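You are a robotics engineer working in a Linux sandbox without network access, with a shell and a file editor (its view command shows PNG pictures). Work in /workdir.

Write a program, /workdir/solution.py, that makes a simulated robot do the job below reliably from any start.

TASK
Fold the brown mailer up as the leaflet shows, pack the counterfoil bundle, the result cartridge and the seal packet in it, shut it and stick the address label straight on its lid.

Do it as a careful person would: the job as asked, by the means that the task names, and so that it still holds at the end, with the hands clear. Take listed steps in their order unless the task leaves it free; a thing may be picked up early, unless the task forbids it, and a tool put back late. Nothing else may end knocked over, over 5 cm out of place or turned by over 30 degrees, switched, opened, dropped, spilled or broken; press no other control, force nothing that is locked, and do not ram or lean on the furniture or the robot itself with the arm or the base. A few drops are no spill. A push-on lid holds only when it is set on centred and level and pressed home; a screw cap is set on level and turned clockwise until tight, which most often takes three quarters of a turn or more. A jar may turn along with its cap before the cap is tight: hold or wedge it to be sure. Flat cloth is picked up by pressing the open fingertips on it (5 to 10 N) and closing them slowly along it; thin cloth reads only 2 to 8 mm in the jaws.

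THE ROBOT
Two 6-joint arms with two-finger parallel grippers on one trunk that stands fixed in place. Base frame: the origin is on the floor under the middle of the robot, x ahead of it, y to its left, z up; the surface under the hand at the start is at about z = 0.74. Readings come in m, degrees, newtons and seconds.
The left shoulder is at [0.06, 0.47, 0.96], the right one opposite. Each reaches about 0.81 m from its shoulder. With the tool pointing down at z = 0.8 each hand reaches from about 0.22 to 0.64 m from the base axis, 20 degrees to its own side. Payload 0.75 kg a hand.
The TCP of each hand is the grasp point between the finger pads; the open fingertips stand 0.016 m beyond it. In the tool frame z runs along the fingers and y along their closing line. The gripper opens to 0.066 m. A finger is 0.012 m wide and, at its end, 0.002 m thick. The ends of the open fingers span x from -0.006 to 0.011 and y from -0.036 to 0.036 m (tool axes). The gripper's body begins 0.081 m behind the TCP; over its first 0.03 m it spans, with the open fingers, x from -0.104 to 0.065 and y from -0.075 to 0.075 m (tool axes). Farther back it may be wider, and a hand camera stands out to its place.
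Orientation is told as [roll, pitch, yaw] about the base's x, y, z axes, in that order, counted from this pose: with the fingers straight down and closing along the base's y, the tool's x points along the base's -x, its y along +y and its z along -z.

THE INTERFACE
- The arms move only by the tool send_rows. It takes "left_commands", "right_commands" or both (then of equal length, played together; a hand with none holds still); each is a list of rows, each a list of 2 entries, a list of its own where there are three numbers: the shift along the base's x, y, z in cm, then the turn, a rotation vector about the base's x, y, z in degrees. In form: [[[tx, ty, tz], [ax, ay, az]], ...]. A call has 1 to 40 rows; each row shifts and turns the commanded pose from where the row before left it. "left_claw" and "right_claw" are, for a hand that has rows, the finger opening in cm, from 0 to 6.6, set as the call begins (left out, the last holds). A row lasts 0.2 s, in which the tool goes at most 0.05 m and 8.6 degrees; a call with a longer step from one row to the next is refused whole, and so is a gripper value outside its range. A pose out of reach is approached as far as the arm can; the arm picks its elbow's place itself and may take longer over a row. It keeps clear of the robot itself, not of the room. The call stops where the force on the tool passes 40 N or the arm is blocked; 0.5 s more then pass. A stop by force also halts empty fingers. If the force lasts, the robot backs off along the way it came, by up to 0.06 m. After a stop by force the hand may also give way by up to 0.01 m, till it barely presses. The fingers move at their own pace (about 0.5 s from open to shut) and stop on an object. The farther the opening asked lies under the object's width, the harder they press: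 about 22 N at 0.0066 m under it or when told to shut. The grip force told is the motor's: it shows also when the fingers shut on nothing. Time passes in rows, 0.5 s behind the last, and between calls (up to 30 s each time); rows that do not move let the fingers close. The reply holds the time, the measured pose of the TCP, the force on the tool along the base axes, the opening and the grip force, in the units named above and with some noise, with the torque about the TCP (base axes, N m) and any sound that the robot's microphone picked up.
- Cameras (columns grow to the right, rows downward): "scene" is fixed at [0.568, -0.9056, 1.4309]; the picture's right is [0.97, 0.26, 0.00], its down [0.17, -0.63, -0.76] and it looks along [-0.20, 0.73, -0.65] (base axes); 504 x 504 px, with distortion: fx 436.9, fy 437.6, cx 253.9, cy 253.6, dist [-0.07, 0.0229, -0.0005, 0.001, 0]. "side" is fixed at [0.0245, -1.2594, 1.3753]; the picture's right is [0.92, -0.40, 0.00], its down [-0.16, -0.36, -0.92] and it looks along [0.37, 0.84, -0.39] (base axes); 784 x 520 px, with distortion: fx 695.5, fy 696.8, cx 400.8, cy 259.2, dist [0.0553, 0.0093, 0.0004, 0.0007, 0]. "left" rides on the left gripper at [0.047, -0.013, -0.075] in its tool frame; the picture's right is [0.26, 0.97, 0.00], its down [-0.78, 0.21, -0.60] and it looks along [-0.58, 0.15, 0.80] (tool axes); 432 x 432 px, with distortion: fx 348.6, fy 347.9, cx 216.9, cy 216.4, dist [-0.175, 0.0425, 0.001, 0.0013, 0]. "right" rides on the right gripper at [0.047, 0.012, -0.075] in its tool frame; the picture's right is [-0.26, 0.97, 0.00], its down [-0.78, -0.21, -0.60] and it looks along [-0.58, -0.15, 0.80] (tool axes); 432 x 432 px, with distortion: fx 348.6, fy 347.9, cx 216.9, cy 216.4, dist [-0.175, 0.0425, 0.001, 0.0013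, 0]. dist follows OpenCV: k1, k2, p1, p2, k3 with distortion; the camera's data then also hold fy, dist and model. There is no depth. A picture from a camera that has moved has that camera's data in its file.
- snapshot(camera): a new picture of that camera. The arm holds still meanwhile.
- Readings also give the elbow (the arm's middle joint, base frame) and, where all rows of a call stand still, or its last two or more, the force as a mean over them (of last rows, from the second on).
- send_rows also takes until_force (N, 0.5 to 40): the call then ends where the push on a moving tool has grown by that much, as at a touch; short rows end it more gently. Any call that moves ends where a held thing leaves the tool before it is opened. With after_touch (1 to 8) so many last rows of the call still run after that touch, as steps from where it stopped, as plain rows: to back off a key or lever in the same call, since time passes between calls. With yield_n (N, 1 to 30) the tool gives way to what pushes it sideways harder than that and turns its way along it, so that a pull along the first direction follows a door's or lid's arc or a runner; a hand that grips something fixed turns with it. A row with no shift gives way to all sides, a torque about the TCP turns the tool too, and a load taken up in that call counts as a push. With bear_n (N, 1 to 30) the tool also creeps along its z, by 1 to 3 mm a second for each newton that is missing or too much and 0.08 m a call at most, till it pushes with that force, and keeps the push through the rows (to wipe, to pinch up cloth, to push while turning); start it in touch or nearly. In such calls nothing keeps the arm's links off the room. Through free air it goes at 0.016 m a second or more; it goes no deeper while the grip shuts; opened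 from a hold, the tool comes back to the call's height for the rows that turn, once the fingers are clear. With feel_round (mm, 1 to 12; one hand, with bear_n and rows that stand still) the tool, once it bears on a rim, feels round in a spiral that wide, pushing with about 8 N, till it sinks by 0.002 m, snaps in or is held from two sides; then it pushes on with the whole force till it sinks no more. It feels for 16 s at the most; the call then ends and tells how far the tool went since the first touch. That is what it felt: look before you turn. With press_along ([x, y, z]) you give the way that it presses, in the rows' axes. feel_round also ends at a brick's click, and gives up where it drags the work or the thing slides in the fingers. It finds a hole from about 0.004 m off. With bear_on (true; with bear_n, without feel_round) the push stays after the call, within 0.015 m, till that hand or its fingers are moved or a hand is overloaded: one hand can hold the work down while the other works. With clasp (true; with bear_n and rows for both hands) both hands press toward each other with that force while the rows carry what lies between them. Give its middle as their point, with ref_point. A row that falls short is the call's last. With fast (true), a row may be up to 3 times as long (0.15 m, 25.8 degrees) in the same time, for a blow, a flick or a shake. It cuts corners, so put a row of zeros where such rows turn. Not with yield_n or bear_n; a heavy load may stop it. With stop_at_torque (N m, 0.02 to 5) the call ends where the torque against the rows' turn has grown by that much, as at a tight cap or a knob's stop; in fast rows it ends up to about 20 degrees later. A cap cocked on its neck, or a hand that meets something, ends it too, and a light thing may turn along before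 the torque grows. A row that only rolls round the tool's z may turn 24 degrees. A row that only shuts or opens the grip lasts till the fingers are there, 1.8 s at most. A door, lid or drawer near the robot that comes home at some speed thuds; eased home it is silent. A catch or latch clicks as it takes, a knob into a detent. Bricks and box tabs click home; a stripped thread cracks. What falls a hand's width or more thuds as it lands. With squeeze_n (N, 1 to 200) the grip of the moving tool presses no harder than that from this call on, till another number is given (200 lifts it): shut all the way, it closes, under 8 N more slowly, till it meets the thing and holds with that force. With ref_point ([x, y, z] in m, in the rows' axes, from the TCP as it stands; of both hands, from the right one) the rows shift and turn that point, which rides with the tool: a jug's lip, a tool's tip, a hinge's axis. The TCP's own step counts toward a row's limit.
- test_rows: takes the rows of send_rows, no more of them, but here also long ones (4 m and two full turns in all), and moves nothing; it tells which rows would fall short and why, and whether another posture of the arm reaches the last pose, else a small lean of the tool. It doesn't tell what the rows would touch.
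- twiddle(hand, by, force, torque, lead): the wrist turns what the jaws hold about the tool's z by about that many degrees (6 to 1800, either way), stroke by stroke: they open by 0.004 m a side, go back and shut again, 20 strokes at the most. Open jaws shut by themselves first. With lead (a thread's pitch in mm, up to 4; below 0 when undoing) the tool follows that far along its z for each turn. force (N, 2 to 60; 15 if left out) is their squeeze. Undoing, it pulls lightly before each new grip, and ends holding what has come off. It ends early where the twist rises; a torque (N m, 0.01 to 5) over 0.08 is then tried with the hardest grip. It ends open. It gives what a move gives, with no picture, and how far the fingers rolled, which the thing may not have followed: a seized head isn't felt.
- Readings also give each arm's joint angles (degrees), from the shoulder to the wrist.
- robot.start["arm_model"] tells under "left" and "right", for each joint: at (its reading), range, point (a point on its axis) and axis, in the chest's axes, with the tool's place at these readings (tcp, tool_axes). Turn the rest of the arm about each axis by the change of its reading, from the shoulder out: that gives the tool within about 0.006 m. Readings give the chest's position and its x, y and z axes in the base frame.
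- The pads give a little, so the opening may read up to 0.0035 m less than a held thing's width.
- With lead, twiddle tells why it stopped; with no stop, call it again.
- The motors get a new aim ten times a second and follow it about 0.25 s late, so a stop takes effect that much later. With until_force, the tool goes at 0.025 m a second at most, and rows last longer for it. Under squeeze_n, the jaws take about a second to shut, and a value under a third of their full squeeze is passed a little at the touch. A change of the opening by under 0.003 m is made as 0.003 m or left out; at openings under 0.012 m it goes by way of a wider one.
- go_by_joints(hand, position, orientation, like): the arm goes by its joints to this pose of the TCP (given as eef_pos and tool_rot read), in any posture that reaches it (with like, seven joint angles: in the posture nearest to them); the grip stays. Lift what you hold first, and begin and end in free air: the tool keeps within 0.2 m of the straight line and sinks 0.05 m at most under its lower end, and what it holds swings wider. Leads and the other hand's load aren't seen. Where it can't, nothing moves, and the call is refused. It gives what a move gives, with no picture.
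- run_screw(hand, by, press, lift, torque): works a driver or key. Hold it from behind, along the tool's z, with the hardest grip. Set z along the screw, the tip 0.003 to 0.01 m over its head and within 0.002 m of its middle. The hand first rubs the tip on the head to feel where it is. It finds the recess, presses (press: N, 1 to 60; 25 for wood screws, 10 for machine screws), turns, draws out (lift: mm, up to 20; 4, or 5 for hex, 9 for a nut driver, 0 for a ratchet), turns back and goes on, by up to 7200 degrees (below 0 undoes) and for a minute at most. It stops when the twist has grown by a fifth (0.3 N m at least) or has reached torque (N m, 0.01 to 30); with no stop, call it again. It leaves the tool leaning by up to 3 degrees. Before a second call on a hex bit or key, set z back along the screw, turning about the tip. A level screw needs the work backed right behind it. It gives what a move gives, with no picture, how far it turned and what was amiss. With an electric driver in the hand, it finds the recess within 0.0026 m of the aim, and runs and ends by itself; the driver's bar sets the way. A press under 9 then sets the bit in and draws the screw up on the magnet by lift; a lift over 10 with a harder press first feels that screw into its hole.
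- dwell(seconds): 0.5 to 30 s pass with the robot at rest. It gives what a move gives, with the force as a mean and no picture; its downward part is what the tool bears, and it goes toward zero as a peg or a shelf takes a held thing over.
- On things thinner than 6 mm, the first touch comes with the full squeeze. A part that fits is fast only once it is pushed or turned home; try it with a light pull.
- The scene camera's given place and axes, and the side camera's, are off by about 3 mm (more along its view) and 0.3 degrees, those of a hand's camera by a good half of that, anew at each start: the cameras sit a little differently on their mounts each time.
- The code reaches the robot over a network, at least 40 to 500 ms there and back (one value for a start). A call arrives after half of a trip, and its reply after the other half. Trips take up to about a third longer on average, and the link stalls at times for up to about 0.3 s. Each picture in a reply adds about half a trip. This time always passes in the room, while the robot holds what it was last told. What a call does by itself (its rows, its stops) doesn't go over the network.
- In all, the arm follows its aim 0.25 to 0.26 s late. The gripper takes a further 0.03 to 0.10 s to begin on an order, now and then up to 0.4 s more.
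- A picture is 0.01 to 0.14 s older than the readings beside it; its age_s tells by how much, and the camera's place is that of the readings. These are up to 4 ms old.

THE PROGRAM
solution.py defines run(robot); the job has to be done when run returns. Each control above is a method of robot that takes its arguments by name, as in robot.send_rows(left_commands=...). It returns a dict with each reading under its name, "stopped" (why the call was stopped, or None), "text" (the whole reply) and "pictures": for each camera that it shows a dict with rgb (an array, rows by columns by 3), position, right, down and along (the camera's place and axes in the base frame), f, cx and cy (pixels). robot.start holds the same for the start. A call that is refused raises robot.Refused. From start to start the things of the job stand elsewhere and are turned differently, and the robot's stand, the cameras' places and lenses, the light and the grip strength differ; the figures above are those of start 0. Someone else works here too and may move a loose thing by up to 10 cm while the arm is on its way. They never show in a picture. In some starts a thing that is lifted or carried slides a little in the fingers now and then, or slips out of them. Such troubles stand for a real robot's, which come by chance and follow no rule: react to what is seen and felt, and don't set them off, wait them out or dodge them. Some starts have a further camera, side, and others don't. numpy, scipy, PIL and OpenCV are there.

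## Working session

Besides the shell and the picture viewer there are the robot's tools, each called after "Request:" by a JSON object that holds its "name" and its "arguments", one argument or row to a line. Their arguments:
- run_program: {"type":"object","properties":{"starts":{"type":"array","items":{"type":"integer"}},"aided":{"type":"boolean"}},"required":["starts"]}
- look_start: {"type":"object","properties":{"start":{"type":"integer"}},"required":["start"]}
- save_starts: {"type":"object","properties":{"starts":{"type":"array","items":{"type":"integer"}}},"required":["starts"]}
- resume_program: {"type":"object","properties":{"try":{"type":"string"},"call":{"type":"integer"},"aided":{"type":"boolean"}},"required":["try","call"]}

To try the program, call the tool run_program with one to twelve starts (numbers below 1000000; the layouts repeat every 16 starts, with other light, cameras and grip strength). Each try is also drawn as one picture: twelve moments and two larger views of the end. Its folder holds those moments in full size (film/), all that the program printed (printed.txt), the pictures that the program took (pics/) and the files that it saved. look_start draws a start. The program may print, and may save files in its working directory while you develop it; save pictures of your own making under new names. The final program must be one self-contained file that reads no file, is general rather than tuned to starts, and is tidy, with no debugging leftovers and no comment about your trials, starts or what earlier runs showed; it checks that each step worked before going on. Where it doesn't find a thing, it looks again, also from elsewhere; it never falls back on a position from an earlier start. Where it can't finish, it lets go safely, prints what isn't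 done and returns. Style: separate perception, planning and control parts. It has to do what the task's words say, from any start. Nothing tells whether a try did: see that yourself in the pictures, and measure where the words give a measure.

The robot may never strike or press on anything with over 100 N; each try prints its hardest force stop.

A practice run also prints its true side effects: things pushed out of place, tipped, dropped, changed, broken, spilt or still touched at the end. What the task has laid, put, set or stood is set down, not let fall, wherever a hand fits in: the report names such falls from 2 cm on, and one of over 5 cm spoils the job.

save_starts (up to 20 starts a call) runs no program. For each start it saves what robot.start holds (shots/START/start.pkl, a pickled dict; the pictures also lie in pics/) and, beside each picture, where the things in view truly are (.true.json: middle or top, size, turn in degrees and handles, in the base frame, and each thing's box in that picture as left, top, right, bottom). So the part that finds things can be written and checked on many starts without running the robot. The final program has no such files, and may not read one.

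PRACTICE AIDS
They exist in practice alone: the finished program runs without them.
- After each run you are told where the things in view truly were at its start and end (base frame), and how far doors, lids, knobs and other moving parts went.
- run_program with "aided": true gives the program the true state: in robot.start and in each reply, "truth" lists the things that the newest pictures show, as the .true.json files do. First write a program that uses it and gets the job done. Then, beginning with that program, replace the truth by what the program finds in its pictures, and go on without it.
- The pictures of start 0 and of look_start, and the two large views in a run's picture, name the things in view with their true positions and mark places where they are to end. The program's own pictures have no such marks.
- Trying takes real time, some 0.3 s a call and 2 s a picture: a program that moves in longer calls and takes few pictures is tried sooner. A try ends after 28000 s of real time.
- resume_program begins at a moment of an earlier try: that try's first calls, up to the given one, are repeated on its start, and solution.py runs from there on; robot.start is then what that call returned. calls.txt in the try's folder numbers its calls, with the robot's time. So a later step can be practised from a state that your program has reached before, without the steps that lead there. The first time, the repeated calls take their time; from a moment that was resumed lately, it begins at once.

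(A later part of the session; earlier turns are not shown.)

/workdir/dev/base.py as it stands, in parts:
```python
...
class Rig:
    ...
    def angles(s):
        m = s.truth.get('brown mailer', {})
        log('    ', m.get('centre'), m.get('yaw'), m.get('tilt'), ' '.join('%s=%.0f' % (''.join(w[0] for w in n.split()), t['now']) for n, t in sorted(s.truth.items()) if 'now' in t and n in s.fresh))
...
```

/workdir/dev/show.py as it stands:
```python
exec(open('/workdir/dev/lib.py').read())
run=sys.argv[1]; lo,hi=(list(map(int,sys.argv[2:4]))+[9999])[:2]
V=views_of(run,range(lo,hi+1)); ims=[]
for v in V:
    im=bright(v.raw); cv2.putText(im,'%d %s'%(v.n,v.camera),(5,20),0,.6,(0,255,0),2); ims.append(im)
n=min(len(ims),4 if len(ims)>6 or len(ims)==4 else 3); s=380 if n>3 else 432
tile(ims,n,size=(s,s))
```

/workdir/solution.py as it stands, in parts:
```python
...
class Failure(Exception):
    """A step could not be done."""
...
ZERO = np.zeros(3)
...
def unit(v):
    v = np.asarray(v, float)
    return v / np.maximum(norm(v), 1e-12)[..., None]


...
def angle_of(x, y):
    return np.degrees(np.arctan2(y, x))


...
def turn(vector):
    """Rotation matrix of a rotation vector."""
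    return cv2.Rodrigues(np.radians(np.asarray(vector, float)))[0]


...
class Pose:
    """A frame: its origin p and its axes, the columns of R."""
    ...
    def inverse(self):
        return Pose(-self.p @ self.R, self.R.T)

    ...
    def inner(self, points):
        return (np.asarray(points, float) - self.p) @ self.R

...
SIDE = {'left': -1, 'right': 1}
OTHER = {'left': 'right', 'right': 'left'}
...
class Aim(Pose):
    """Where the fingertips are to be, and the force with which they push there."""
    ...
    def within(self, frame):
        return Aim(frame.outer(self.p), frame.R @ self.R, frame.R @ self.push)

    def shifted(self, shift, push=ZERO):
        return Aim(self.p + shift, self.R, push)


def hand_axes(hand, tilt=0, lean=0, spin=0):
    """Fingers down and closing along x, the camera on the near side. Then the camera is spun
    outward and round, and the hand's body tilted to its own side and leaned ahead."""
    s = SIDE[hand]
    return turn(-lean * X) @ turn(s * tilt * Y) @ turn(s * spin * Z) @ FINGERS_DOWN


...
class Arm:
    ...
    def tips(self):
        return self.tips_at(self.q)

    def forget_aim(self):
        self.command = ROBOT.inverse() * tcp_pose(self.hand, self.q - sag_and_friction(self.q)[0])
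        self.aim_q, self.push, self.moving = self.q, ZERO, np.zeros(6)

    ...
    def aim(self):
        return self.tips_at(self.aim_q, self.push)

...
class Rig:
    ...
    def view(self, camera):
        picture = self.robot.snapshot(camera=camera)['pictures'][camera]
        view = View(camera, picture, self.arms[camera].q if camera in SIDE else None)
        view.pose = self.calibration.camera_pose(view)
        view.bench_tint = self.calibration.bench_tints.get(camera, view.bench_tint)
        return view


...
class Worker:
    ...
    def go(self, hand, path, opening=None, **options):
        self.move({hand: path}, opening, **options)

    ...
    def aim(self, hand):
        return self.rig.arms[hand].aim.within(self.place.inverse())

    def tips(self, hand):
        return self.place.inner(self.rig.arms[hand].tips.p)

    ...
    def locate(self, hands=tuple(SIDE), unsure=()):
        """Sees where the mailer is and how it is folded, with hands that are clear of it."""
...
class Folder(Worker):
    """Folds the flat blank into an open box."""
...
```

Request:
{"name": "resume_program", "arguments": {
  "try": "078_start30",
  "call": 244,
  "aided": true
}}

```text
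start 30: the program ran to its end; ended at 819 s after 172 calls; force stops 0; side effects: returns box left back ear is still touched; picture: runs/081_start30/film.png
truly, at the start (base frame, m): brown mailer middle [0.337, 0.061, 0.741], turned -39.0 degrees; counterfoil bundle middle [0.278, 0.395, 0.748], turned -95.0 degrees; brown mailer inside top [0.34, 0.064, 0.743], turned -39.0 degrees; result cartridge middle [0.574, 0.463, 0.748], turned -122.0 degrees; seal packet middle [0.475, 0.476, 0.748], turned -88.0 degrees; address label middle [0.422, -0.224, 0.815], turned -111.0 degrees; brown mailer front wall middle [0.284, -0.003, 0.741], turned to 0.0 degrees (shut 90.0, open 0.0); brown mailer left front ear middle [0.202, 0.066, 0.741], turned to -0.0 degrees (shut 90.0, open 0.0); brown mailer right front ear middle [0.368, -0.071, 0.741], turned to -0.0 degrees (shut 90.0, open 0.0); brown mailer left outer wall middle [0.244, 0.138, 0.741], turned to -0.0 degrees (shut 90.0, open 0.0); brown mailer right outer wall middle [0.43, -0.016, 0.741], turned to -0.0 degrees (shut 90.0, open 0.0); brown mailer back wall middle [0.391, 0.126, 0.741], turned to -0.0 degrees (shut 90.0, open 0.0); brown mailer left wall top middle [0.216, 0.161, 0.741], turned to -0.0 degrees (shut 90.0, open 0.0); brown mailer left lid wing middle [0.365, 0.254, 0.741], turned to 0.0 degrees (shut 90.0, open 0.0); brown mailer right wall top middle [0.458, -0.039, 0.741], turned to -0.0 degrees (shut 90.0, open 0.0); brown mailer left back ear middle [0.306, 0.193, 0.741], turned to 0.0 degrees (shut 90.0, open 0.0)
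truly, at the end (base frame, m): brown mailer middle [0.387, 0.059, 0.741], turned -78.0 degrees; counterfoil bundle middle [0.278, 0.395, 0.748], turned -95.0 degrees; brown mailer inside top [0.391, 0.06, 0.743], turned -78.0 degrees; result cartridge middle [0.574, 0.463, 0.748], turned -122.0 degrees; seal packet middle [0.475, 0.476, 0.748], turned -88.0 degrees; address label middle [0.422, -0.224, 0.815], turned -111.0 degrees; brown mailer left back ear middle [0.398, 0.153, 0.773], turned to 78.3 degrees (shut 90.0, open 0.0); brown mailer left front ear middle [0.34, 0.136, 0.773], turned to 91.4 degrees (shut 90.0, open 0.0); brown mailer left outer wall middle [0.363, 0.175, 0.755], turned to 24.2 degrees (shut 90.0, open 0.0); brown mailer left wall top middle [0.356, 0.207, 0.77], turned to 10.3 degrees (shut 90.0, open 0.0); brown mailer left lid wing middle [0.422, 0.17, 0.856], turned to -1.5 degrees (shut 90.0, open 0.0); brown mailer left inner wall middle [0.35, 0.234, 0.79], turned to 1.1 degrees (shut 90.0, open 0.0); brown mailer back wall middle [0.439, 0.071, 0.774], turned to 87.9 degrees (shut 90.0, open 0.0); brown mailer front wall middle [0.336, 0.048, 0.774], turned to 87.9 degrees (shut 90.0, open 0.0); brown mailer lid middle [0.443, 0.071, 0.856], turned to -1.3 degrees (shut 90.0, open 0.0); label feeder middle [0.465, -0.241, 0.777], turned -111.0 degrees
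truly, parts that move: brown mailer front wall turns from 90 (shut) to 0 (open) degrees: 0 at the start, 0 to 150.9 on the way, 87.9 at the end; brown mailer left front ear turns from 90 (shut) to 0 (open) degrees: -0 at the start, -44.2 to 172 on the way, 91.4 at the end; brown mailer right front ear turns from 90 (shut) to 0 (open) degrees: -0 at the start, -44.2 to 172 on the way, 89.3 at the end; brown mailer left outer wall turns from 90 (shut) to 0 (open) degrees: -0 at the start, -0 to 60.3 on the way, 24.2 at the end; brown mailer right outer wall turns from 90 (shut) to 0 (open) degrees: -0 at the start, -0 to 90.5 on the way, 51.5 at the end; brown mailer back wall turns from 90 (shut) to 0 (open) degrees: -0 at the start, -0 to 92.7 on the way, 87.9 at the end; brown mailer left wall top turns from 90 (shut) to 0 (open) degrees: -0 at the start, -0.3 to 23.6 on the way, 10.3 at the end; brown mailer left lid wing turns from 90 (shut) to 0 (open) degrees: 0 at the start, -2.1 to 0.1 on the way, -1.5 at the end
```

```bash
cd /workdir && W=200 ./lg 081 262 400 a | grep "seat_tab\|press_\|!!\|EXC\|SEE\|push\|trim\|==" | cut -c1-130 | sed 's/ d=.*//' | head -80
```

```text
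265  SEE ag0.90 err -1.8,0.2,-0.4 bw~78
266 push |L -85,31,50 e-1,2,4 F5,5,14 w2 | 
267 push |L -85,30,50 e-1,1,4 F3,4,14 w2 | bw=80 LID=80
268 push |L -85,28,50 e-1,-1,3 F3,4,14 w2 | 
269 push |L -85,28,50 e-1,-1,3 F2,4,13 w2 | 
270 push |L -85,26,48 e-1,-3,2 F0,1,14 w2 | bw=84 LID=84
271 push |L -85,26,48 e-1,-3,2 F3,2,14 w2 | 
272 push |L -85,24,47 e-1,-5,0 F3,2,14 w2 | 
273 push |L -85,24,47 e-1,-6,0 F-1,1,13 w2 | bw=86 LID=86
275  SEE ag0.90 err -1.3,0.2,-0.0 bw~86 rwt~5
276 push |L -84,25,46 e-1,-6,0 F2,1,13 w2 | box=-62,361,2
277 push |L -84,24,46 e-1,-6,0 F2,1,14 w2 | 
278 push |L -84,24,46 e-1,-6,-1 F1,1,13 w2 | LID=88
279 push |L -84,24,45 e-1,-7,-1 F1,0,15 w2 | bw=88
280 push |L -84,22,44 e-1,-8,-2 F-1,-1,15 w2 | bw=90 LID=90
281 push |L -84,22,43 e-1,-9,-3 F2,-1,15 w2 | 
282 push |L -84,21,43 e-1,-9,-3 F2,0,12 w2 | 
284  SEE ag0.90 err -1.5,0.5,-1.0 bw~91
285 trim_back |L -83,20,41 e0,-14,-7 F-6,-8,26 w2 | bw=93 LID=93
287  SEE ag0.89 err -1.6,0.6,-0.1 bw~92
288 trim_back |L -84,18,41 e0,-18,-9 F-6,-10,23 w2 | llw=-2 l=-5 LID=88
290  SEE ag0.87 err -6.6,0.4,-0.2 bw~89
== fold_right at call 290
302 seat_tab |R 75,-10,23 e0,1,1 F7,-4,3 w29 | rwt=18 top=18.3
303 seat_tab |R 72,-11,11 e1,0,1 F7,-4,4 w35 | rwt=16 top=15.8
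304 seat_tab |R 84,-11,9 e5,2,-1 F-1,0,-4 w9 | riw=126 rwt=52 bw=91 top=52.5
305 seat_tab |L -83,21,41 e-4,-9,-9 F-3,-4,4 w2 | riw=122 rwt=58 box=-67,366,0 top=10.5
306 seat_tab |R 83,-16,25 e1,0,0 F-9,4,-5 w14 | riw=124 rwt=50 box=-65,368,0 top=49.6
307 seat_tab |R 84,-16,20 e2,0,-3 F0,0,3 w11 | riw=122 rwt=55 top=54.6
308 seat_tab |R 84,-15,18 e3,-1,-5 F0,1,6 w9 | riw=120 rwt=60 top=59.6
309 seat_tab |R 84,-15,18 e3,-1,-5 F-2,0,10 w9 | top=60.4
310 seat_tab |R 84,-16,16 e3,-2,-7 F-5,3,12 w9 | top=60.9
311 seat_tab |R 84,-17,13 e3,-2,-10 F-8,4,14 w9 | riw=118 top=61.4
312 seat_tab |R 85,-17,12 e3,-3,-11 F-4,2,17 w9 | rwt=62 top=62.4
313 seat_tab |R 85,-18,10 e3,-3,-13 F-11,6,18 w9 | riw=116 rwt=64 top=64.0
314 seat_tab |R 85,-20,4 e6,-6,-19 F-10,6,15 w9 | lbe=89 riw=114 rwt=66 box=-62,366,0 top=66.1
315 seat_tab |R 85,-20,3 e6,-7,-20 F-10,4,15 w9 | top=66.3
316 seat_tab |R 85,-18,3 e-1,-5,0 F3,-4,12 w9 | top=65.7
317 seat_tab |R 86,-19,3 e-1,-4,0 F1,-2,8 w16 | riw=117 rwt=61 fw=87 box=-63,368,0 top=61.0
318 seat_tab |R 84,-35,84 e0,-2,0 F-6,4,-2 w20 | riw=79 row=52 rwt=37 box=-62,373,3 top=36.6
319 press_home |R 84,-36,83 e1,-3,-1 F7,-3,0 w0 | 
320 press_home |R 83,-35,67 e0,-2,-1 F2,-2,16 w0 | rbe=89 riw=82
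321 press_home |R 169,-46,130 e1,2,0 F-5,4,-2 w0 | l=-2
324  SEE ag0.83 err -3.0,-1.9,-0.1 row~46 rwt~56 riw~48
   !! ['stopped in row 1 (right hand): the held thing left the tool; the commanded pose is now the measured one']
333 seat_tab |R 75,-18,19 e0,-1,-3 F6,-5,1 w29 | riw=123 top=34.4
334 seat_tab |R 72,-18,8 e0,-2,-2 F8,-5,2 w35 | riw=119 top=33.9
335 seat_tab |R 85,-17,3 e4,0,-7 F-8,6,-1 w8 | riw=123 rwt=56 box=-67,376,4 top=56.2
336 seat_tab |L -84,18,41 e-6,-4,-9 F-2,0,0 w2 | rwt=58 box=-67,378,3 top=10.4
337 seat_tab |R 83,-17,17 e4,-1,-8 F-7,5,-7 w13 | rwt=53 box=-60,377,3 tilt=3 top=52.7
338 seat_tab |R 84,-17,11 e6,-2,-12 F-1,1,-1 w10 | rwt=57 tilt=1 top=56.8
339 seat_tab |R 85,-17,8 e7,-4,-15 F2,-2,1 w8 | riw=121 rwt=59 box=-59,374,3 top=58.8
340 seat_tab |R 85,-17,7 e7,-4,-16 F-1,1,2 w8 | top=59.6
341 seat_tab |R 85,-17,6 e7,-4,-17 F1,0,7 w8 | top=59.9
342 seat_tab |R 85,-17,6 e7,-5,-17 F1,0,14 w8 | riw=119 top=60.4
343 seat_tab |R 85,-17,6 e7,-5,-17 F0,1,17 w8 | rwt=61 top=61.2
344 seat_tab |R 85,-17,5 e7,-5,-18 F-8,6,23 w8 | riw=117 rwt=63 top=62.9
345 seat_tab |R 85,-17,5 e7,-5,-18 F-9,6,22 w8 | riw=115 rwt=65 top=64.8
346 seat_tab |R 85,-17,5 e8,-5,-18 F-8,6,20 w8 | top=66.3
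347 seat_tab |R 85,-18,4 e-1,-3,0 F0,-1,16 w8 | riw=113 rwt=67 top=66.9
348 seat_tab |R 85,-18,3 e-1,-3,-2 F-1,-2,8 w16 | riw=115 rwt=62 top=61.5
349 seat_tab |R 83,-32,83 e1,-3,-1 F-4,3,-3 w20 | lbe=84 riw=79 row=52 rwt=36 box=-58,378,6 top=36.4
350 press_home |R 82,-32,81 e1,-3,-3 F6,-4,0 w0 | 
351 press_home |R 81,-32,68 e0,-3,0 F1,-1,20 w0 | riw=83
352 press_home |R 168,-47,128 e1,0,-2 F-4,5,-1 w0 | bw=89 l=-1
355  SEE ag0.94 err -1.7,0.1,-0.6 fw~88
363 seat_tab |R 77,-14,19 e-1,-3,-3 F7,-6,3 w30 | top=48.6
364 seat_tab |R 74,-13,7 e0,-2,-3 F7,-5,4 w35 | riw=109 top=48.2
365 seat_tab |R 86,-11,6 e1,0,-4 F-10,8,-5 w8 | riw=122 row=90 rwt=58 bw=91 box=-65,379,6 top=57.6
366 seat_tab |L -87,20,42 e-6,-4,-7 F-2,-1,0 w2 | box=-63,381,6 top=10.4
367 seat_tab |R 82,-14,21 e2,-1,-4 F-8,5,-4 w14 | riw=120 rwt=54 box=-59,381,7 top=53.6
368 seat_tab |R 85,-15,17 e4,-1,-6 F4,-3,6 w9 | rwt=59 top=59.3
369 seat_tab |R 85,-15,15 e5,-1,-8 F-2,1,6 w9 | rwt=61 top=60.7
370 seat_tab |R 85,-15,15 e5,-1,-8 F2,-2,9 w8 | top=61.0
371 seat_tab |R 85,-15,14 e5,-2,-9 F0,1,14 w8 | riw=118 top=61.2
372 seat_tab |R 85,-15,13 e4,-1,-10 F-5,5,19 w8 | top=61.9
373 seat_tab |R 85,-14,13 e5,-1,-10 F2,-2,22 w8 | top=62.2
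374 seat_tab |R 85,-14,13 e5,-1,-10 F-6,5,26 w8 | riw=116 rwt=64 top=64.1
375 seat_tab |R 85,-15,13 e5,-2,-10 F-6,5,26 w8 | riw=114 rwt=66 top=66.2
376 seat_tab |R 84,-15,13 e5,-2,-10 F-5,5,25 w8 | riw=112 rwt=68 top=67.6
```

```bash
cd /workdir && W=200 ./lg 081 290 302 a | cut -c1-130 | sed 's/ top=.*//'; for s in 072_start17 072_start18 072_start21 072_start22 072_start25 072_start26 072_start27 072_start28 078_start35 078_start31 078_start43 078_start44 078_start29; do echo -n "$s: "; W=200 ./st $s fold_back pack_things | grep -B1 "== fold_right" | head -1 | cut -c1-60 | tr '\n' ' ';  W=200 ./st $s fold_right pack_things | grep "seat_tab.*w3[4-6]" | sed -E 's/.* (t[0-9.]+ d[0-9.]+).*/\1/' | tr '\n' ' '; echo; done
```

```text
290  SEE ag0.87 err -6.6,0.4,-0.2 bw~89
== fold_right at call 290
291 roll_side |R 211,-15,44 e3,-1,-1 F6,-5,4 w15 | riw=10 rwt=7
292 roll_side |R 77,-8,113 e5,1,-2 F7,-4,0 w16 | riw=18 rlw=-6 row=86 rwt=15
293 roll_side |R 78,-8,93 e0,2,3 F0,1,5 w16 | riw=24 rwt=22
294 roll_side |R 74,-8,83 e3,2,1 F8,-5,4 w36 | riw=39 row=88 LID=86
295 roll_side |R 69,-7,75 e3,3,2 F7,-3,5 w45 | riw=51 row=90 rwt=20
296 roll_side |R 64,-6,61 e3,4,2 F8,-4,6 w56 | rbe=91 riw=66
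297 roll_side |R 63,-4,51 e5,6,3 F8,-5,6 w56 | riw=82 LID=88
298 roll_side |R 65,-3,41 e6,8,2 F9,-4,6 w52 | riw=98
299 roll_side |R 68,-6,33 e3,5,2 F5,-4,2 w45 | lbe=91 riw=113 box=-64,363,1
300 roll_side |R 73,-6,29 e3,5,2 F7,-3,4 w34 | riw=126
301 roll_side |R 76,-8,27 e2,4,2 F6,-3,2 w26 | rfe=90 riw=136 box=-66,364,0
302 seat_tab |R 75,-10,23 e0,1,1 F7,-4,3 w29 | rwt=18
072_start17: 245  SEE ag0.93 err -1.9,0.2,-0.2 bw~86 t98.7 d32.4 t98.6 d32.9 
072_start18: 316 push |L -85,21,53 e-2,7,6 F1,0,-2 w2 | bw=89 box=-1,394, t98.2 d32.7 t98.6 d33.3 
072_start21: 270 push |L -85,21,47 e-4,-2,1 F-4,-3,2 w2 | box=-3,386,2 t98.1 d32.1 t98.5 d34.3 
072_start22: 282  SEE ag0.90 err -1.9,-1.1,0.6 bw~88 t98.0 d30.8 t98.6 d34.0 
072_start25: 304 push |L -86,21,48 e-3,-1,1 F1,0,0 w2 | box=-2,388,3 t98.3 d31.2 t98.9 d33.0 
072_start26: 228  SEE ag0.91 err -2.5,-0.3,0.4 bw~86 t98.6 d33.1 t98.4 d34.7 
072_start27: 255  SEE ag0.92 err -0.7,-0.3,-0.1 bw~87 t98.2 d33.7 
072_start28: 257 push |L -84,23,48 e-2,-1,2 F3,1,1 w2 | tilt=2 t98.8 d32.0 t98.6 d33.6 
078_start35: 243  SEE ag0.94 err -1.3,-0.6,-0.7 bw~88 t98.8 d33.7 t98.8 d33.4 
078_start31: 241  SEE ag0.92 err -1.3,-0.1,0.2 bw~87 t98.8 d33.4 t98.8 d34.7 
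078_start43: 244  SEE ag0.92 err -0.8,0.6,-0.5 bw~86 t99.0 d32.5 t98.8 d34.4 
078_start44: 234  SEE ag0.88 err -0.2,0.2,-0.4 bw~88 t98.6 d33.6 t70.4 d12.0 t98.3 d35.0 
078_start29: 278  SEE ag0.86 err 0.6,-0.3,0.2 bw~87 riw~5 t98.3 d32.2 t70.9 d30.7 t70.7 d7.8 
```

```bash
cd /workdir; ./ed 6 <<'E'
            self.go('left', self.aim('left').within(hinge * Pose(ZERO, turn(change * X)) * hinge.inverse()), twist=1)
            return
=====
            self.rig.arms['left'].forget_aim()
            turned = self.aim('left').within(hinge * Pose(ZERO, turn(change * X)) * hinge.inverse())
            self.go('left', turned.shifted(ZERO, -4 * Z), twist=1)
            return
E
cat > dev/x15.py <<'E'
def seat_tab(job,hand):
    def astride(x,z,force=0,y=-10,lean=-3): return Aim((SIDE[hand]*x,y,z),hand_axes(hand,0,lean,180),-force*Z)
    def follow(): job.place*=Pose((job.tips(hand)[0]-85*SIDE[hand])*X)
    job.go(hand,astride(76,22),29,step=5); job.go(hand,astride(73,10),35,step=5); job.go(hand,astride(80,10),0,rest=2); follow()
    holder=job.aim(OTHER[hand]); job.go(OTHER[hand],holder.shifted(ZERO,7*unit(holder.push)))
    job.go(hand,[astride(85,18),astride(85,20,0,27,-38)],15,step=6)
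    job.go(hand,astride(85,20,3,27,-38),0,rest=3,squeeze_n=8)
    for z,f in ((18,10),(15,14),(12,16),(10,18),(8,20),(7,24),(7,28)):
        if not job.rig.clicked: job.go(hand,astride(85,z,f,27,-38),rest=2)
    job.rig.view('scene'); job.rig.view('right')
    raise Failure('x')
Folder.seat_tab=seat_tab
E
./build x4 x13 x15; echo "run=practice(JOB,STAGES,'081_start30','fold_right')" >> solution.py
```

```text
(no output)
```

Request:
{"name": "resume_program", "arguments": {
  "try": "081_start30",
  "call": 290,
  "aided": true
}}

```text
start 30: the program ran to its end; ended at 689 s after 56 calls; force stops 1, the hardest at 40 N; side effects: returns box is still touched; returns box left back ear is still touched; returns box right side is still touched; returns box right inner is still touched; returns box front is still touched; picture: runs/082_start30/film.png
truly, at the start (base frame, m): brown mailer middle [0.337, 0.061, 0.741], turned -39.0 degrees; counterfoil bundle middle [0.278, 0.395, 0.748], turned -95.0 degrees; brown mailer inside top [0.34, 0.064, 0.743], turned -39.0 degrees; result cartridge middle [0.574, 0.463, 0.748], turned -122.0 degrees; seal packet middle [0.475, 0.476, 0.748], turned -88.0 degrees; address label middle [0.422, -0.224, 0.815], turned -111.0 degrees; brown mailer front wall middle [0.284, -0.003, 0.741], turned to 0.0 degrees (shut 90.0, open 0.0); brown mailer left front ear middle [0.202, 0.066, 0.741], turned to -0.0 degrees (shut 90.0, open 0.0); brown mailer right front ear middle [0.368, -0.071, 0.741], turned to -0.0 degrees (shut 90.0, open 0.0); brown mailer left outer wall middle [0.244, 0.138, 0.741], turned to -0.0 degrees (shut 90.0, open 0.0); brown mailer right outer wall middle [0.43, -0.016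, 0.741], turned to -0.0 degrees (shut 90.0, open 0.0); brown mailer back wall middle [0.391, 0.126, 0.741], turned to -0.0 degrees (shut 90.0, open 0.0); brown mailer left wall top middle [0.216, 0.161, 0.741], turned to -0.0 degrees (shut 90.0, open 0.0); brown mailer left lid wing middle [0.365, 0.254, 0.741], turned to 0.0 degrees (shut 90.0, open 0.0); brown mailer right wall top middle [0.458, -0.039, 0.741], turned to -0.0 degrees (shut 90.0, open 0.0); brown mailer left back ear middle [0.306, 0.193, 0.741], turned to 0.0 degrees (shut 90.0, open 0.0)
truly, at the end (base frame, m): brown mailer middle [0.389, 0.075, 0.743], turned -84.0 degrees; counterfoil bundle middle [0.278, 0.395, 0.748], turned -95.0 degrees; brown mailer inside top [0.393, 0.075, 0.745], turned -84.0 degrees; result cartridge middle [0.574, 0.463, 0.748], turned -122.0 degrees; seal packet middle [0.475, 0.476, 0.748], turned -88.0 degrees; address label middle [0.422, -0.224, 0.815], turned -111.0 degrees; brown mailer right outer wall middle [0.398, -0.013, 0.775], turned to 90.4 degrees (shut 90.0, open 0.0); brown mailer right inner wall middle [0.397, -0.007, 0.779], turned to 119.2 degrees (shut 90.0, open 0.0); brown mailer left back ear middle [0.408, 0.163, 0.776], turned to 87.2 degrees (shut 90.0, open 0.0); brown mailer right back ear middle [0.426, -0.007, 0.773], turned to 90.0 degrees (shut 90.0, open 0.0); brown mailer right front ear middle [0.365, -0.013, 0.775], turned to 90.0 degrees (shut 90.0, open 0.0); brown mailer left front ear middle [0.348, 0.155, 0.778], turned to 91.5 degrees (shut 90.0, open 0.0); brown mailer left outer wall middle [0.377, 0.192, 0.759], turned to 24.9 degrees (shut 90.0, open 0.0); brown mailer right wall top middle [0.397, -0.01, 0.809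], turned to 60.4 degrees (shut 90.0, open 0.0); brown mailer left wall top middle [0.374, 0.224, 0.775], turned to 10.4 degrees (shut 90.0, open 0.0); brown mailer left lid wing middle [0.443, 0.18, 0.858], turned to -1.4 degrees (shut 90.0, open 0.0)
truly, parts that move: brown mailer front wall turns from 90 (shut) to 0 (open) degrees: 0 at the start, 0 to 89.1 on the way, 84.7 at the end; brown mailer left front ear turns from 90 (shut) to 0 (open) degrees: -0 at the start, -0 to 91.7 on the way, 91.5 at the end; brown mailer right front ear turns from 90 (shut) to 0 (open) degrees: -0 at the start, -0 to 94.5 on the way, 90 at the end; brown mailer left outer wall turns from 90 (shut) to 0 (open) degrees: -0 at the start, -0 to 26 on the way, 24.9 at the end; brown mailer right outer wall turns from 90 (shut) to 0 (open) degrees: -0 at the start, -0 to 90.7 on the way, 90.4 at the end; brown mailer back wall turns from 90 (shut) to 0 (open) degrees: -0 at the start, -0 to 92.7 on the way, 92.7 at the end; brown mailer left wall top turns from 90 (shut) to 0 (open) degrees: -0 at the start, -0 to 10.5 on the way, 10.4 at the end; brown mailer left lid wing turns from 90 (shut) to 0 (open) degrees: 0 at the start, -10.4 to 0.1 on the way, -1.4 at the end
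```

```bash
cd /workdir && W=200 ./lg 082 300 400 a | cut -c1-170 | sed 's/ w=.*//' | head -30
```

```text
300 roll_side |R 72,-7,29 e2,4,2 F6,-3,4 w36 | riw=124 rwt=19
301 roll_side |R 76,-9,26 e1,2,1 F-1,2,1 w27 | lbe=92 rfe=90 riw=136 box=-67,364,0
   !! ['stopped in row 1 (right hand): the held thing left the tool; the commanded pose is now the measured one']
302 roll_side |L -83,19,41 e-2,-10,-9 F0,1,8 w2 |R 76,-10,25 e1,2,0 F5,-1,2 w27 | 
303 seat_tab |R 74,-12,21 e0,-1,-1 F4,-1,2 w30 | top=17.9 d=29.9
304 seat_tab |R 73,-14,7 e0,-2,-3 F6,-3,2 w36 | riw=133 box=-67,366,-1 top=17.8 d=33.9
305 seat_tab |R 77,-15,3 e3,0,-7 F-13,7,-3 w25 | lbe=89 riw=135 rwt=27 bw=91 box=-62,366,1 top=26.7 d=24.3
306 seat_tab |L -84,20,42 e0,-9,-7 F1,-1,0 w2 | box=-61,368,1 top=10.5 d=14.7
307 seat_tab |R 79,-13,21 e6,1,1 F3,-4,16 w21 | lbe=93 llw=-10 riw=130 rwt=36 fw=59 bw=121 LID=83 box=-58,402,1 tilt=30 top=35.9 d=19.7
308 seat_tab |R 78,-13,21 e6,1,1 F8,-3,16 w22 | lbe=91 top=37.4 d=19.9
309 seat_tab |R 79,-14,20 e5,2,2 F8,-5,24 w22 | rwt=38 bw=119 box=-59,404,1 tilt=28 top=37.6 d=19.8
310 seat_tab |R 78,-14,20 e5,2,5 F17,-8,31 w22 | fw=57 top=37.6 d=19.9
311 seat_tab |R 79,-13,20 e5,2,8 F5,-2,5 w22 | top=37.7 d=19.8
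   !! ['stopped in row 3 (right hand): the force on the tool passed its limit at 40 N (the readings are from after the']
   !! Stopped ('stopped in row 3 (right hand): the force on the tool passed its limit at 40 N (the readings are from after the stop); the commanded pose is now the measur
312 withdraw |R 79,-14,21 e-1,-1,1 F1,-1,1 w36 | llw=-8 riw=128 rwt=31
313 withdraw |R 76,-19,32 e-1,-3,-4 F-9,3,-5 w36 | lbe=93 rwt=28 box=-57,399,-2
314 withdraw |R 77,-25,121 e1,-1,-4 F0,1,-4 w36 | lbe=91 rbe=89 rfe=88 riw=80 rlw=-1 rwt=19 box=-56,403,0
316 travel |R 77,-25,126 e0,-1,1 F-3,1,-4 w36 | 
317 travel |R 248,-61,130 e0,0,0 F-3,6,-3 w36 | bw=91 fw=85 l=-34
318 withdraw |R 248,-62,130 e0,-1,0 F-4,4,-2 w36 | 
320 fold_side |L -84,18,37 e-8,-6,-12 F1,3,18 w2 | bw=93 llw=-1 l=-18 LID=75 box=-69,374,2 tilt=0
321 locate |R 261,-42,129 e2,-1,-2 F3,-4,0 w66 | 
322  SEE ag0.68 err -14.4,-0.3,-0.8 fw~86 bw~79 lfe~89 lbe~92 low~27 rfe~88 rbe~92 row~37 rwt~44 riw~37
323 roll_side |R 129,-28,66 e2,-1,0 F-1,2,1 w66 | row=52
324 roll_side |R 63,-12,54 e13,4,-6 F20,-11,8 w66 | rfe=90 riw=77 row=90 rwt=14
325 roll_side |R 62,-9,46 e9,3,-2 F16,-9,8 w58 | rbe=101 rfe=94 riw=87 rwt=20 box=-72,376,2
326 roll_side |R 66,-7,39 e11,7,1 F-2,1,0 w51 | riw=98 rwt=22 LID=73
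   !! ['stopped in row 2 (right hand): the held thing left the tool; the commanded pose is now the measured one']
327 roll_side |L -84,19,38 e-12,-2,-12 F0,5,6 w2 |R 65,-6,36 e10,8,-2 F12,-4,6 w52 | rbe=90 rfe=92 riw=100
```

```bash
cd /workdir; ./build x4 x13 x14; echo "run=practice(JOB,STAGES,'078_start20','fold_back')" >> solution.py
```

```text
(no output)
```

Request:
{"name": "resume_program", "arguments": {
  "try": "078_start20",
  "call": 208,
  "aided": true
}}

```text
start 20: the program ran to its end; ended at 690 s after 172 calls; force stops 0; side effects: returns box left dust is still touched; returns box left back ear is still touched; picture: runs/083_start20/film.png
truly, at the start (base frame, m): brown mailer middle [0.382, 0.169, 0.741], turned -94.0 degrees; counterfoil bundle middle [0.297, 0.482, 0.748], turned -121.0 degrees; brown mailer inside top [0.385, 0.169, 0.743], turned -94.0 degrees; result cartridge middle [0.515, 0.362, 0.748], turned -143.0 degrees; seal packet middle [0.553, 0.475, 0.748], turned -101.0 degrees; address label middle [0.508, -0.284, 0.815], turned -94.0 degrees; brown mailer right front ear middle [0.292, 0.067, 0.741], turned to -0.0 degrees (shut 90.0, open 0.0); brown mailer right outer wall middle [0.373, 0.048, 0.741], turned to -0.0 degrees (shut 90.0, open 0.0); brown mailer right wall top middle [0.37, 0.012, 0.741], turned to -0.0 degrees (shut 90.0, open 0.0); brown mailer right inner wall middle [0.368, -0.022, 0.741], turned to -0.0 degrees (shut 90.0, open 0.0); brown mailer front wall middle [0.298, 0.175, 0.741], turned to 0.0 degrees (shut 90.0, open 0.0); brown mailer right back ear middle [0.456, 0.056, 0.741], turned to 0.0 degrees (shut 90.0, open 0.0); brown mailer left inner wall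 middle [0.395, 0.36, 0.741], turned to -0.0 degrees (shut 90.0, open 0.0); brown mailer left wall top middle [0.393, 0.325, 0.741], turned to -0.0 degrees (shut 90.0, open 0.0); brown mailer left outer wall middle [0.39, 0.29, 0.741], turned to -0.0 degrees (shut 90.0, open 0.0); brown mailer back wall middle [0.465, 0.163, 0.741], turned to -0.0 degrees (shut 90.0, open 0.0)
truly, at the end (base frame, m): brown mailer middle [0.383, 0.016, 0.741], turned -92.0 degrees; counterfoil bundle middle [0.297, 0.482, 0.748], turned -121.0 degrees; brown mailer inside top [0.387, 0.016, 0.743], turned -92.0 degrees; result cartridge middle [0.515, 0.362, 0.748], turned -143.0 degrees; seal packet middle [0.553, 0.475, 0.748], turned -101.0 degrees; address label middle [0.508, -0.284, 0.815], turned -94.0 degrees; brown mailer left back ear middle [0.414, 0.099, 0.772], turned to 93.3 degrees (shut 90.0, open 0.0); brown mailer left front ear middle [0.355, 0.102, 0.774], turned to 90.5 degrees (shut 90.0, open 0.0); brown mailer left outer wall middle [0.387, 0.134, 0.756], turned to 26.2 degrees (shut 90.0, open 0.0); brown mailer left wall top middle [0.388, 0.166, 0.772], turned to 2.5 degrees (shut 90.0, open 0.0); brown mailer left lid wing middle [0.44, 0.115, 0.856], turned to -2.3 degrees (shut 90.0, open 0.0); brown mailer back wall middle [0.434, 0.014, 0.774], turned to 91.5 degrees (shut 90.0, open 0.0); brown mailer left inner wall middle [0.389, 0.194, 0.792], turned to 6.7 degrees (shut 90.0, open 0.0); brown mailer front wall middle [0.33, 0.018, 0.774], turned to 86.9 degrees (shut 90.0, open 0.0); brown mailer lid middle [0.436, 0.014, 0.856], turned to -5.2 degrees (shut 90.0, open 0.0); brown mailer right inner wall middle [0.381, -0.049, 0.79], turned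 to 90.6 degrees (shut 90.0, open 0.0)
truly, parts that move: brown mailer right front ear turns from 90 (shut) to 0 (open) degrees: -0 at the start, -36.5 to 172 on the way, 89.4 at the end; brown mailer right outer wall turns from 90 (shut) to 0 (open) degrees: -0 at the start, -0 to 90.5 on the way, 86.7 at the end; brown mailer right wall top turns from 90 (shut) to 0 (open) degrees: -0 at the start, -0.2 to 65 on the way, 47.1 at the end; brown mailer right inner wall turns from 90 (shut) to 0 (open) degrees: -0 at the start, -0 to 134.5 on the way, 90.6 at the end; brown mailer front wall turns from 90 (shut) to 0 (open) degrees: 0 at the start, 0 to 149 on the way, 86.9 at the end; brown mailer right back ear turns from 90 (shut) to 0 (open) degrees: 0 at the start, 0 to 172 on the way, 89.3 at the end; brown mailer left inner wall turns from 90 (shut) to 0 (open) degrees: -0 at the start, -0 to 21.1 on the way, 6.7 at the end; brown mailer left wall top turns from 90 (shut) to 0 (open) degrees: -0 at the start, -0.3 to 15 on the way, 2.5 at the end
```

```bash
cd /workdir && W=200 ./st 083 fold_back | grep "seat_tab\|press_\|!!\|EXC\|SEE\|push\|trim\|==" | cut -c1-120 | head -60
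```

```text
== fold_back at call 208
212  SEE ag0.92 err -0.6,1.3,-0.4 fw~89 lfe~89 lbe~91 low~28 lwt~4 rfe~89 rbe~91 row~29
229  SEE ag0.81 err -2.8,0.9,-0.4 bw~78
233 push |L -86,30,50 e-1,-1,3 F1,2,14 w2 | bw=80
235 push |L -86,29,49 e-1,-2,3 F3,2,15 w2 | bw=82
236 push |L -86,28,48 e-1,-4,2 F3,2,15 w2 |
237 push |L -86,25,46 e-1,-7,0 F4,3,15 w2 | bw=86
238 push |L -86,24,46 e-1,-7,-1 F1,0,13 w2 | bw=88
240  SEE ag0.95 err -2.4,1.0,0.1 bw~88 rwt~4
243 push |L -86,22,44 e-1,-10,-2 F1,0,16 w2 | bw=90
245 push |L -86,21,43 e-1,-11,-3 F1,-1,16 w2 |
246 push |L -86,20,42 e-1,-12,-4 F3,2,16 w2 | bw=93
249  SEE ag0.91 err -2.9,1.4,0.2 bw~92
252  SEE ag0.91 err -3.1,1.5,0.1 
253 trim_back |L -85,19,40 e1,-4,-4 F-8,-10,28 w2 | llw=-3 l=-8
255  SEE ag0.85 err -9.1,1.1,-0.0 bw~87 riw~4
== fold_right at call 255
267 seat_tab |R 75,-6,23 e3,4,1 F7,-3,4 w27 | t22.4 d28.6
268 seat_tab |R 72,-6,12 e3,4,2 F7,-3,6 w34 | rwt=20 t19.9 d31.0
269 seat_tab |R 84,-5,11 e7,5,1 F1,1,1 w9 | lbe=92 riw=125 rwt=53 bw=91 t53.3 d7.5
270 seat_tab |L -84,20,40 e-4,3,-4 F-5,-6,32 w2 | riw=122 rwt=57 t2.6 d11.1
271 seat_tab |R 84,-11,25 e-1,0,0 F-8,6,-6 w15 | riw=124 rwt=50 t50.5 d12.1
272 seat_tab |R 84,-11,22 e0,-1,-1 F-4,2,3 w12 | rwt=53 t52.6 d9.9
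273 seat_tab |R 84,-11,22 e0,-1,-1 F-4,2,8 w10 | riw=122 rwt=57 t56.8 d7.7
274 seat_tab |R 85,-13,18 e0,-3,-5 F-6,3,6 w9 | riw=120 rwt=60 t59.8 d6.6
275 seat_tab |R 85,-13,18 e0,-3,-5 F-6,3,12 w9 | t60.5 d6.6
276 seat_tab |R 85,-13,18 e0,-3,-5 F-3,0,17 w9 | t61.0 d6.5
277 seat_tab |R 85,-13,16 e0,-3,-7 F-5,2,18 w9 | riw=118 rwt=62 t61.6 d6.6
278 seat_tab |R 85,-13,16 e0,-3,-7 F-8,5,22 w9 | t62.4 d6.5
279 seat_tab |R 85,-15,11 e1,-5,-12 F-11,5,16 w9 | t63.1 d6.5
280 seat_tab |R 85,-18,3 e2,-9,-20 F-10,4,9 w10 | riw=116 t63.2 d6.6
281 seat_tab |R 84,-18,3 e-1,-9,0 F3,-6,14 w9 | t63.2 d6.6
282 seat_tab |R 84,-17,3 e-1,-8,0 F2,-4,17 w15 | t61.1 d9.1
283 seat_tab |R 88,-17,84 e3,1,0 F-5,3,-2 w20 | riw=88 rlw=-2 row=85 rwt=39 t38.7 d57.2
285 press_home |R 83,-18,69 e-1,0,1 F-3,2,17 w0 | rbe=89 riw=84 rwt=47
286 press_home |R 172,-29,131 e1,-2,1 F-5,6,-1 w0 | l=-6
289  SEE ag0.86 err -3.6,0.4,0.1 row~70 rwt~54 riw~45
297 seat_tab |R 76,-12,22 e-1,-1,0 F5,-4,2 w30 | rbe=89 t48.7 d30.8
298 seat_tab |R 73,-11,11 e0,0,1 F5,-3,4 w35 | t47.5 d31.5
299 seat_tab |R 85,-11,10 e0,4,0 F-12,8,-1 w8 | riw=122 rwt=57 box=-12,382,-1 t57.0 d6.4
300 seat_tab |L -83,21,40 e-9,11,-5 F-2,0,32 w2 | t2.5 d10.9
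301 seat_tab |R 85,-14,26 e0,0,1 F-4,3,-5 w14 | rwt=54 t54.1 d10.5
302 seat_tab |R 85,-14,24 e0,0,1 F1,-1,9 w8 | rwt=58 t58.1 d6.5
303 seat_tab |R 85,-14,24 e0,0,1 F1,-1,12 w8 | t58.8 d6.6
304 seat_tab |R 85,-14,24 e0,0,1 F2,-1,17 w8 | riw=120 t59.4 d6.5
305 seat_tab |R 85,-14,24 e0,0,1 F-1,1,21 w8 | rwt=60 t59.9 d6.5
306 seat_tab |R 85,-14,24 e0,0,1 F-1,0,24 w8 | t60.3 d6.5
307 seat_tab |R 85,-13,24 e0,0,1 F0,0,26 w8 | t60.7 d6.6
308 seat_tab |R 85,-14,24 e0,0,1 F1,-2,30 w8 | riw=118 rwt=62 t61.5 d6.5
309 seat_tab |R 85,-14,24 e0,0,1 F1,-2,30 w8 | t61.9 d6.5
310 seat_tab |R 85,-14,24 e0,0,1 F1,-1,29 w8 | t62.2 d6.5
311 seat_tab |R 85,-14,24 e0,0,0 F-3,2,6 w8 | lbe=94 t62.4 d6.5
312 seat_tab |R 85,-14,23 e0,0,-1 F-3,1,1 w16 | riw=116 rwt=59 t58.7 d11.5
313 seat_tab |R 84,-23,83 e-1,-2,-1 F-6,3,-2 w20 | riw=112 rwt=52 t51.5 d23.9
314 press_home |R 83,-23,84 e-1,-1,0 F5,-3,0 w0 | riw=109
315 press_home |R 83,-23,70 e-1,-2,2 F-1,1,17 w0 | riw=95 rwt=63
316 press_home |R 170,-31,130 e0,1,0 F-4,4,0 w0 | rwt=48
319  SEE ag0.87 err -3.3,0.8,0.4 row~75
327 seat_tab |R 75,-9,23 e0,1,1 F5,-4,3 w30 | riw=110 t46.3 d31.6
328 seat_tab |R 73,-10,11 e1,0,1 F5,-3,2 w35 | t46.3 d32.1
```

```bash
cd /workdir && W=200 ./lg 083 246 256 a | cut -c1-150; W=200 ./lg 083 225 229 a | cut -c1-150; python3 dev/show.py 083 249 255
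```

```text
246 push |L -86,20,42 e-1,-12,-4 F3,2,16 w2 | bw=93
247 push |L -86,20,42 e-1,-12,-4 F0,-1,14 w2 | 
248 locate |R 260,-23,130 e2,-2,0 F1,-4,-1 w66 | 
249  SEE ag0.91 err -2.9,1.4,0.2 bw~92
250 trim_back |L -86,19,41 e0,-4,-4 F-6,-7,22 w2 | 
251 locate |R 260,-22,129 e2,-1,-1 F1,-4,0 w66 | 
252  SEE ag0.91 err -3.1,1.5,0.1 
253 trim_back |L -85,19,40 e1,-4,-4 F-8,-10,28 w2 | llw=-3 l=-8 LID=85
254 locate |R 260,-22,129 e2,0,-1 F0,-2,-1 w66 | 
255  SEE ag0.85 err -9.1,1.1,-0.0 bw~87 riw~4
== fold_right at call 255
256 roll_side |R 212,-14,45 e6,-1,-1 F6,-7,5 w16 | riw=10 rwt=10
225 raise_back |R 84,21,23 e1,-2,-3 F2,-2,1 w16 | rbe=88
226 raise_back |R 167,-13,131 e-1,2,1 F-4,5,-1 w16 | 
227 raise_back |L -86,33,51 e-1,3,5 F6,5,13 w2 | bw=77 LID=77
228 locate |R 261,-23,131 e1,0,1 F-2,5,-2 w66 | box=1,372,1
229  SEE ag0.81 err -2.8,0.9,-0.4 bw~78
```

View /workdir/tmp/a.png

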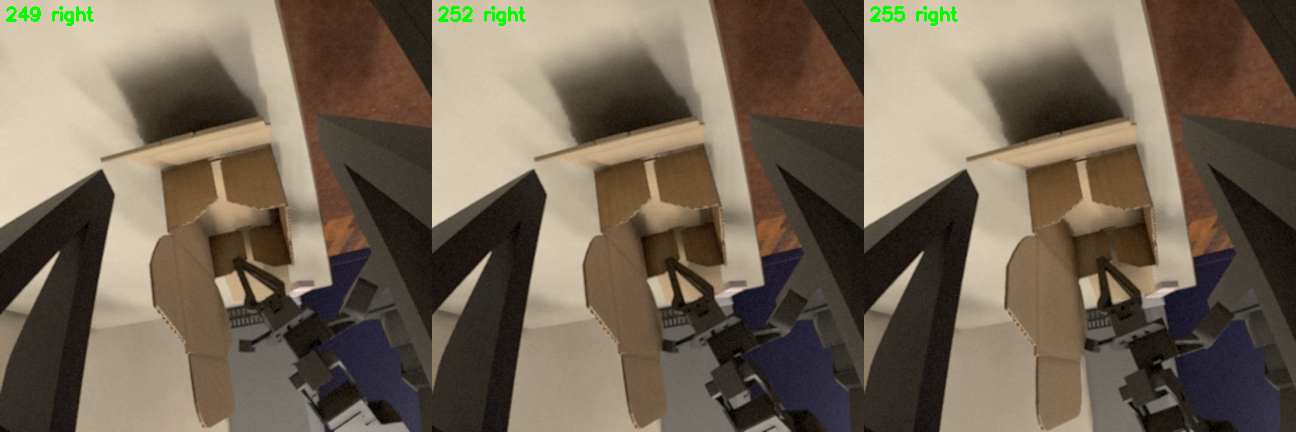

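```bash
cd /workdir && ./ed 6 <<'E'
    def trim_back(self, change):
.....
        push(-2)
=====
    def urge_back_wall(self, angle):
        """Pushes harder on the held ear bit by bit, till the wall has turned on by an angle."""
        def push(force):
            aim = self.aim('left')
            self.go('left', aim.shifted(ZERO, aim.push - force * unit((0, .35, 1))))

        def reached():
            return angle_of(*BACK_HINGE.inner(self.tips('left'))[1:])

        goal = reached() + angle
        for _ in range(20):
            if goal - reached() > 1.5:
                push(np.clip((goal - reached()) / 8, .6, 1.5))
        push(-2)

    def ease_back_wall(self, angle):
        """Lets the wall go back by an angle, turning the hand with it."""
        held = self.rig.arms['left'].tips.within((self.place * BACK_HINGE).inverse())
        self.go('left', held.within(BACK_HINGE * Pose(ZERO, turn(-angle * X))).shifted(ZERO, -3 * Z), twist=1)
#####
        for unsure in [['back wall']] + 7 * [[]]:
.....
        raise Failure('the back wall does not come upright')
=====
        for unsure in [['back wall']] + 7 * [[]]:
            self.locate(['right'], unsure)
            missing = 86.5 - self.angles['back wall']
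            if missing < 2:
                break
            self.urge_back_wall(missing)
            self.angles['back wall'] = 87
        else:
            raise Failure('the back wall does not come upright')
        if missing < -3:
            self.ease_back_wall(-missing)
            self.locate(['right'])
        return True
#####
GENTLE_GRIP = 12
=====
BACK_HINGE = Pose((0, 51.5, 1.5))
GENTLE_GRIP = 12
E
cat > dev/x14.py <<'E'
_trim=Folder.urge_back_wall; N={}
def trim_back(job,c):
    N['t']=N.get('t',0)+1
    _trim(job,c)
    if N['t']==1: job.locate(['right'],['back wall']); _trim(job,6)
Folder.urge_back_wall=trim_back
E
./build x4 x13 x14; echo "run=practice(JOB,STAGES,'078_start20','fold_back')" >> solution.py
```

```text
(no output)
```

Request:
{"name": "resume_program", "arguments": {
  "try": "078_start20",
  "call": 208,
  "aided": true
}}

```text
start 20: the program ran to its end; ended at 586 s after 104 calls; force stops 0; side effects: none; picture: runs/084_start20/film.png
truly, at the start (base frame, m): brown mailer middle [0.382, 0.169, 0.741], turned -94.0 degrees; counterfoil bundle middle [0.297, 0.482, 0.748], turned -121.0 degrees; brown mailer inside top [0.385, 0.169, 0.743], turned -94.0 degrees; result cartridge middle [0.515, 0.362, 0.748], turned -143.0 degrees; seal packet middle [0.553, 0.475, 0.748], turned -101.0 degrees; address label middle [0.508, -0.284, 0.815], turned -94.0 degrees; brown mailer right front ear middle [0.292, 0.067, 0.741], turned to -0.0 degrees (shut 90.0, open 0.0); brown mailer right outer wall middle [0.373, 0.048, 0.741], turned to -0.0 degrees (shut 90.0, open 0.0); brown mailer right wall top middle [0.37, 0.012, 0.741], turned to -0.0 degrees (shut 90.0, open 0.0); brown mailer right inner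 wall middle [0.368, -0.022, 0.741], turned to -0.0 degrees (shut 90.0, open 0.0); brown mailer front wall middle [0.298, 0.175, 0.741], turned to 0.0 degrees (shut 90.0, open 0.0); brown mailer right back ear middle [0.456, 0.056, 0.741], turned to 0.0 degrees (shut 90.0, open 0.0); brown mailer left inner wall middle [0.395, 0.36, 0.741], turned to -0.0 degrees (shut 90.0, open 0.0); brown mailer left wall top middle [0.393, 0.325, 0.741], turned to -0.0 degrees (shut 90.0, open 0.0); brown mailer left outer wall middle [0.39, 0.29, 0.741], turned to -0.0 degrees (shut 90.0, open 0.0); brown mailer back wall middle [0.465, 0.163, 0.741], turned to -0.0 degrees (shut 90.0, open 0.0)
truly, at the end (base frame, m): brown mailer middle [0.37, 0.005, 0.741], turned -90.0 degrees; counterfoil bundle middle [0.297, 0.482, 0.748], turned -121.0 degrees; brown mailer inside top [0.374, 0.005, 0.743], turned -90.0 degrees; result cartridge middle [0.515, 0.362, 0.748], turned -143.0 degrees; seal packet middle [0.553, 0.475, 0.748], turned -101.0 degrees; address label middle [0.508, -0.284, 0.815], turned -94.0 degrees; brown mailer left lid wing middle [0.423, 0.106, 0.856], turned to 0.0 degrees (shut 90.0, open 0.0); brown mailer right lid wing middle [0.423, -0.096, 0.856], turned to 0.0 degrees (shut 90.0, open 0.0); brown mailer left wall top middle [0.37, 0.09, 0.806], turned to 91.4 degrees (shut 90.0, open 0.0); brown mailer right wall top middle [0.37, -0.08, 0.806], turned to 93.6 degrees (shut 90.0, open 0.0); brown mailer left front ear middle [0.341, 0.09, 0.773], turned to 89.4 degrees (shut 90.0, open 0.0); brown mailer left outer wall middle [0.37, 0.094, 0.774], turned to 89.6 degrees (shut 90.0, open 0.0); brown mailer right front ear middle [0.341, -0.08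, 0.773], turned to 89.4 degrees (shut 90.0, open 0.0); brown mailer right outer wall middle [0.37, -0.083, 0.774], turned to 89.6 degrees (shut 90.0, open 0.0); brown mailer left inner wall middle [0.37, 0.087, 0.775], turned to 87.9 degrees (shut 90.0, open 0.0); brown mailer right inner wall middle [0.37, -0.076, 0.774], turned to 85.8 degrees (shut 90.0, open 0.0)
truly, parts that move: brown mailer right front ear turns from 90 (shut) to 0 (open) degrees: -0 at the start, -0 to 90.1 on the way, 89.4 at the end; brown mailer right outer wall turns from 90 (shut) to 0 (open) degrees: -0 at the start, -0 to 90.4 on the way, 89.6 at the end; brown mailer right wall top turns from 90 (shut) to 0 (open) degrees: -0 at the start, -0 to 99.5 on the way, 93.6 at the end; brown mailer right inner wall turns from 90 (shut) to 0 (open) degrees: -0 at the start, -0 to 110.5 on the way, 85.8 at the end; brown mailer front wall turns from 90 (shut) to 0 (open) degrees: 0 at the start, 0 to 89.3 on the way, 89.3 at the end; brown mailer right back ear turns from 90 (shut) to 0 (open) degrees: 0 at the start, 0 to 90.6 on the way, 89.4 at the end; brown mailer left inner wall turns from 90 (shut) to 0 (open) degrees: -0 at the start, -0 to 111.2 on the way, 87.9 at the end; brown mailer left wall top turns from 90 (shut) to 0 (open) degrees: -0 at the start, -0 to 99.5 on the way, 91.4 at the end
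```

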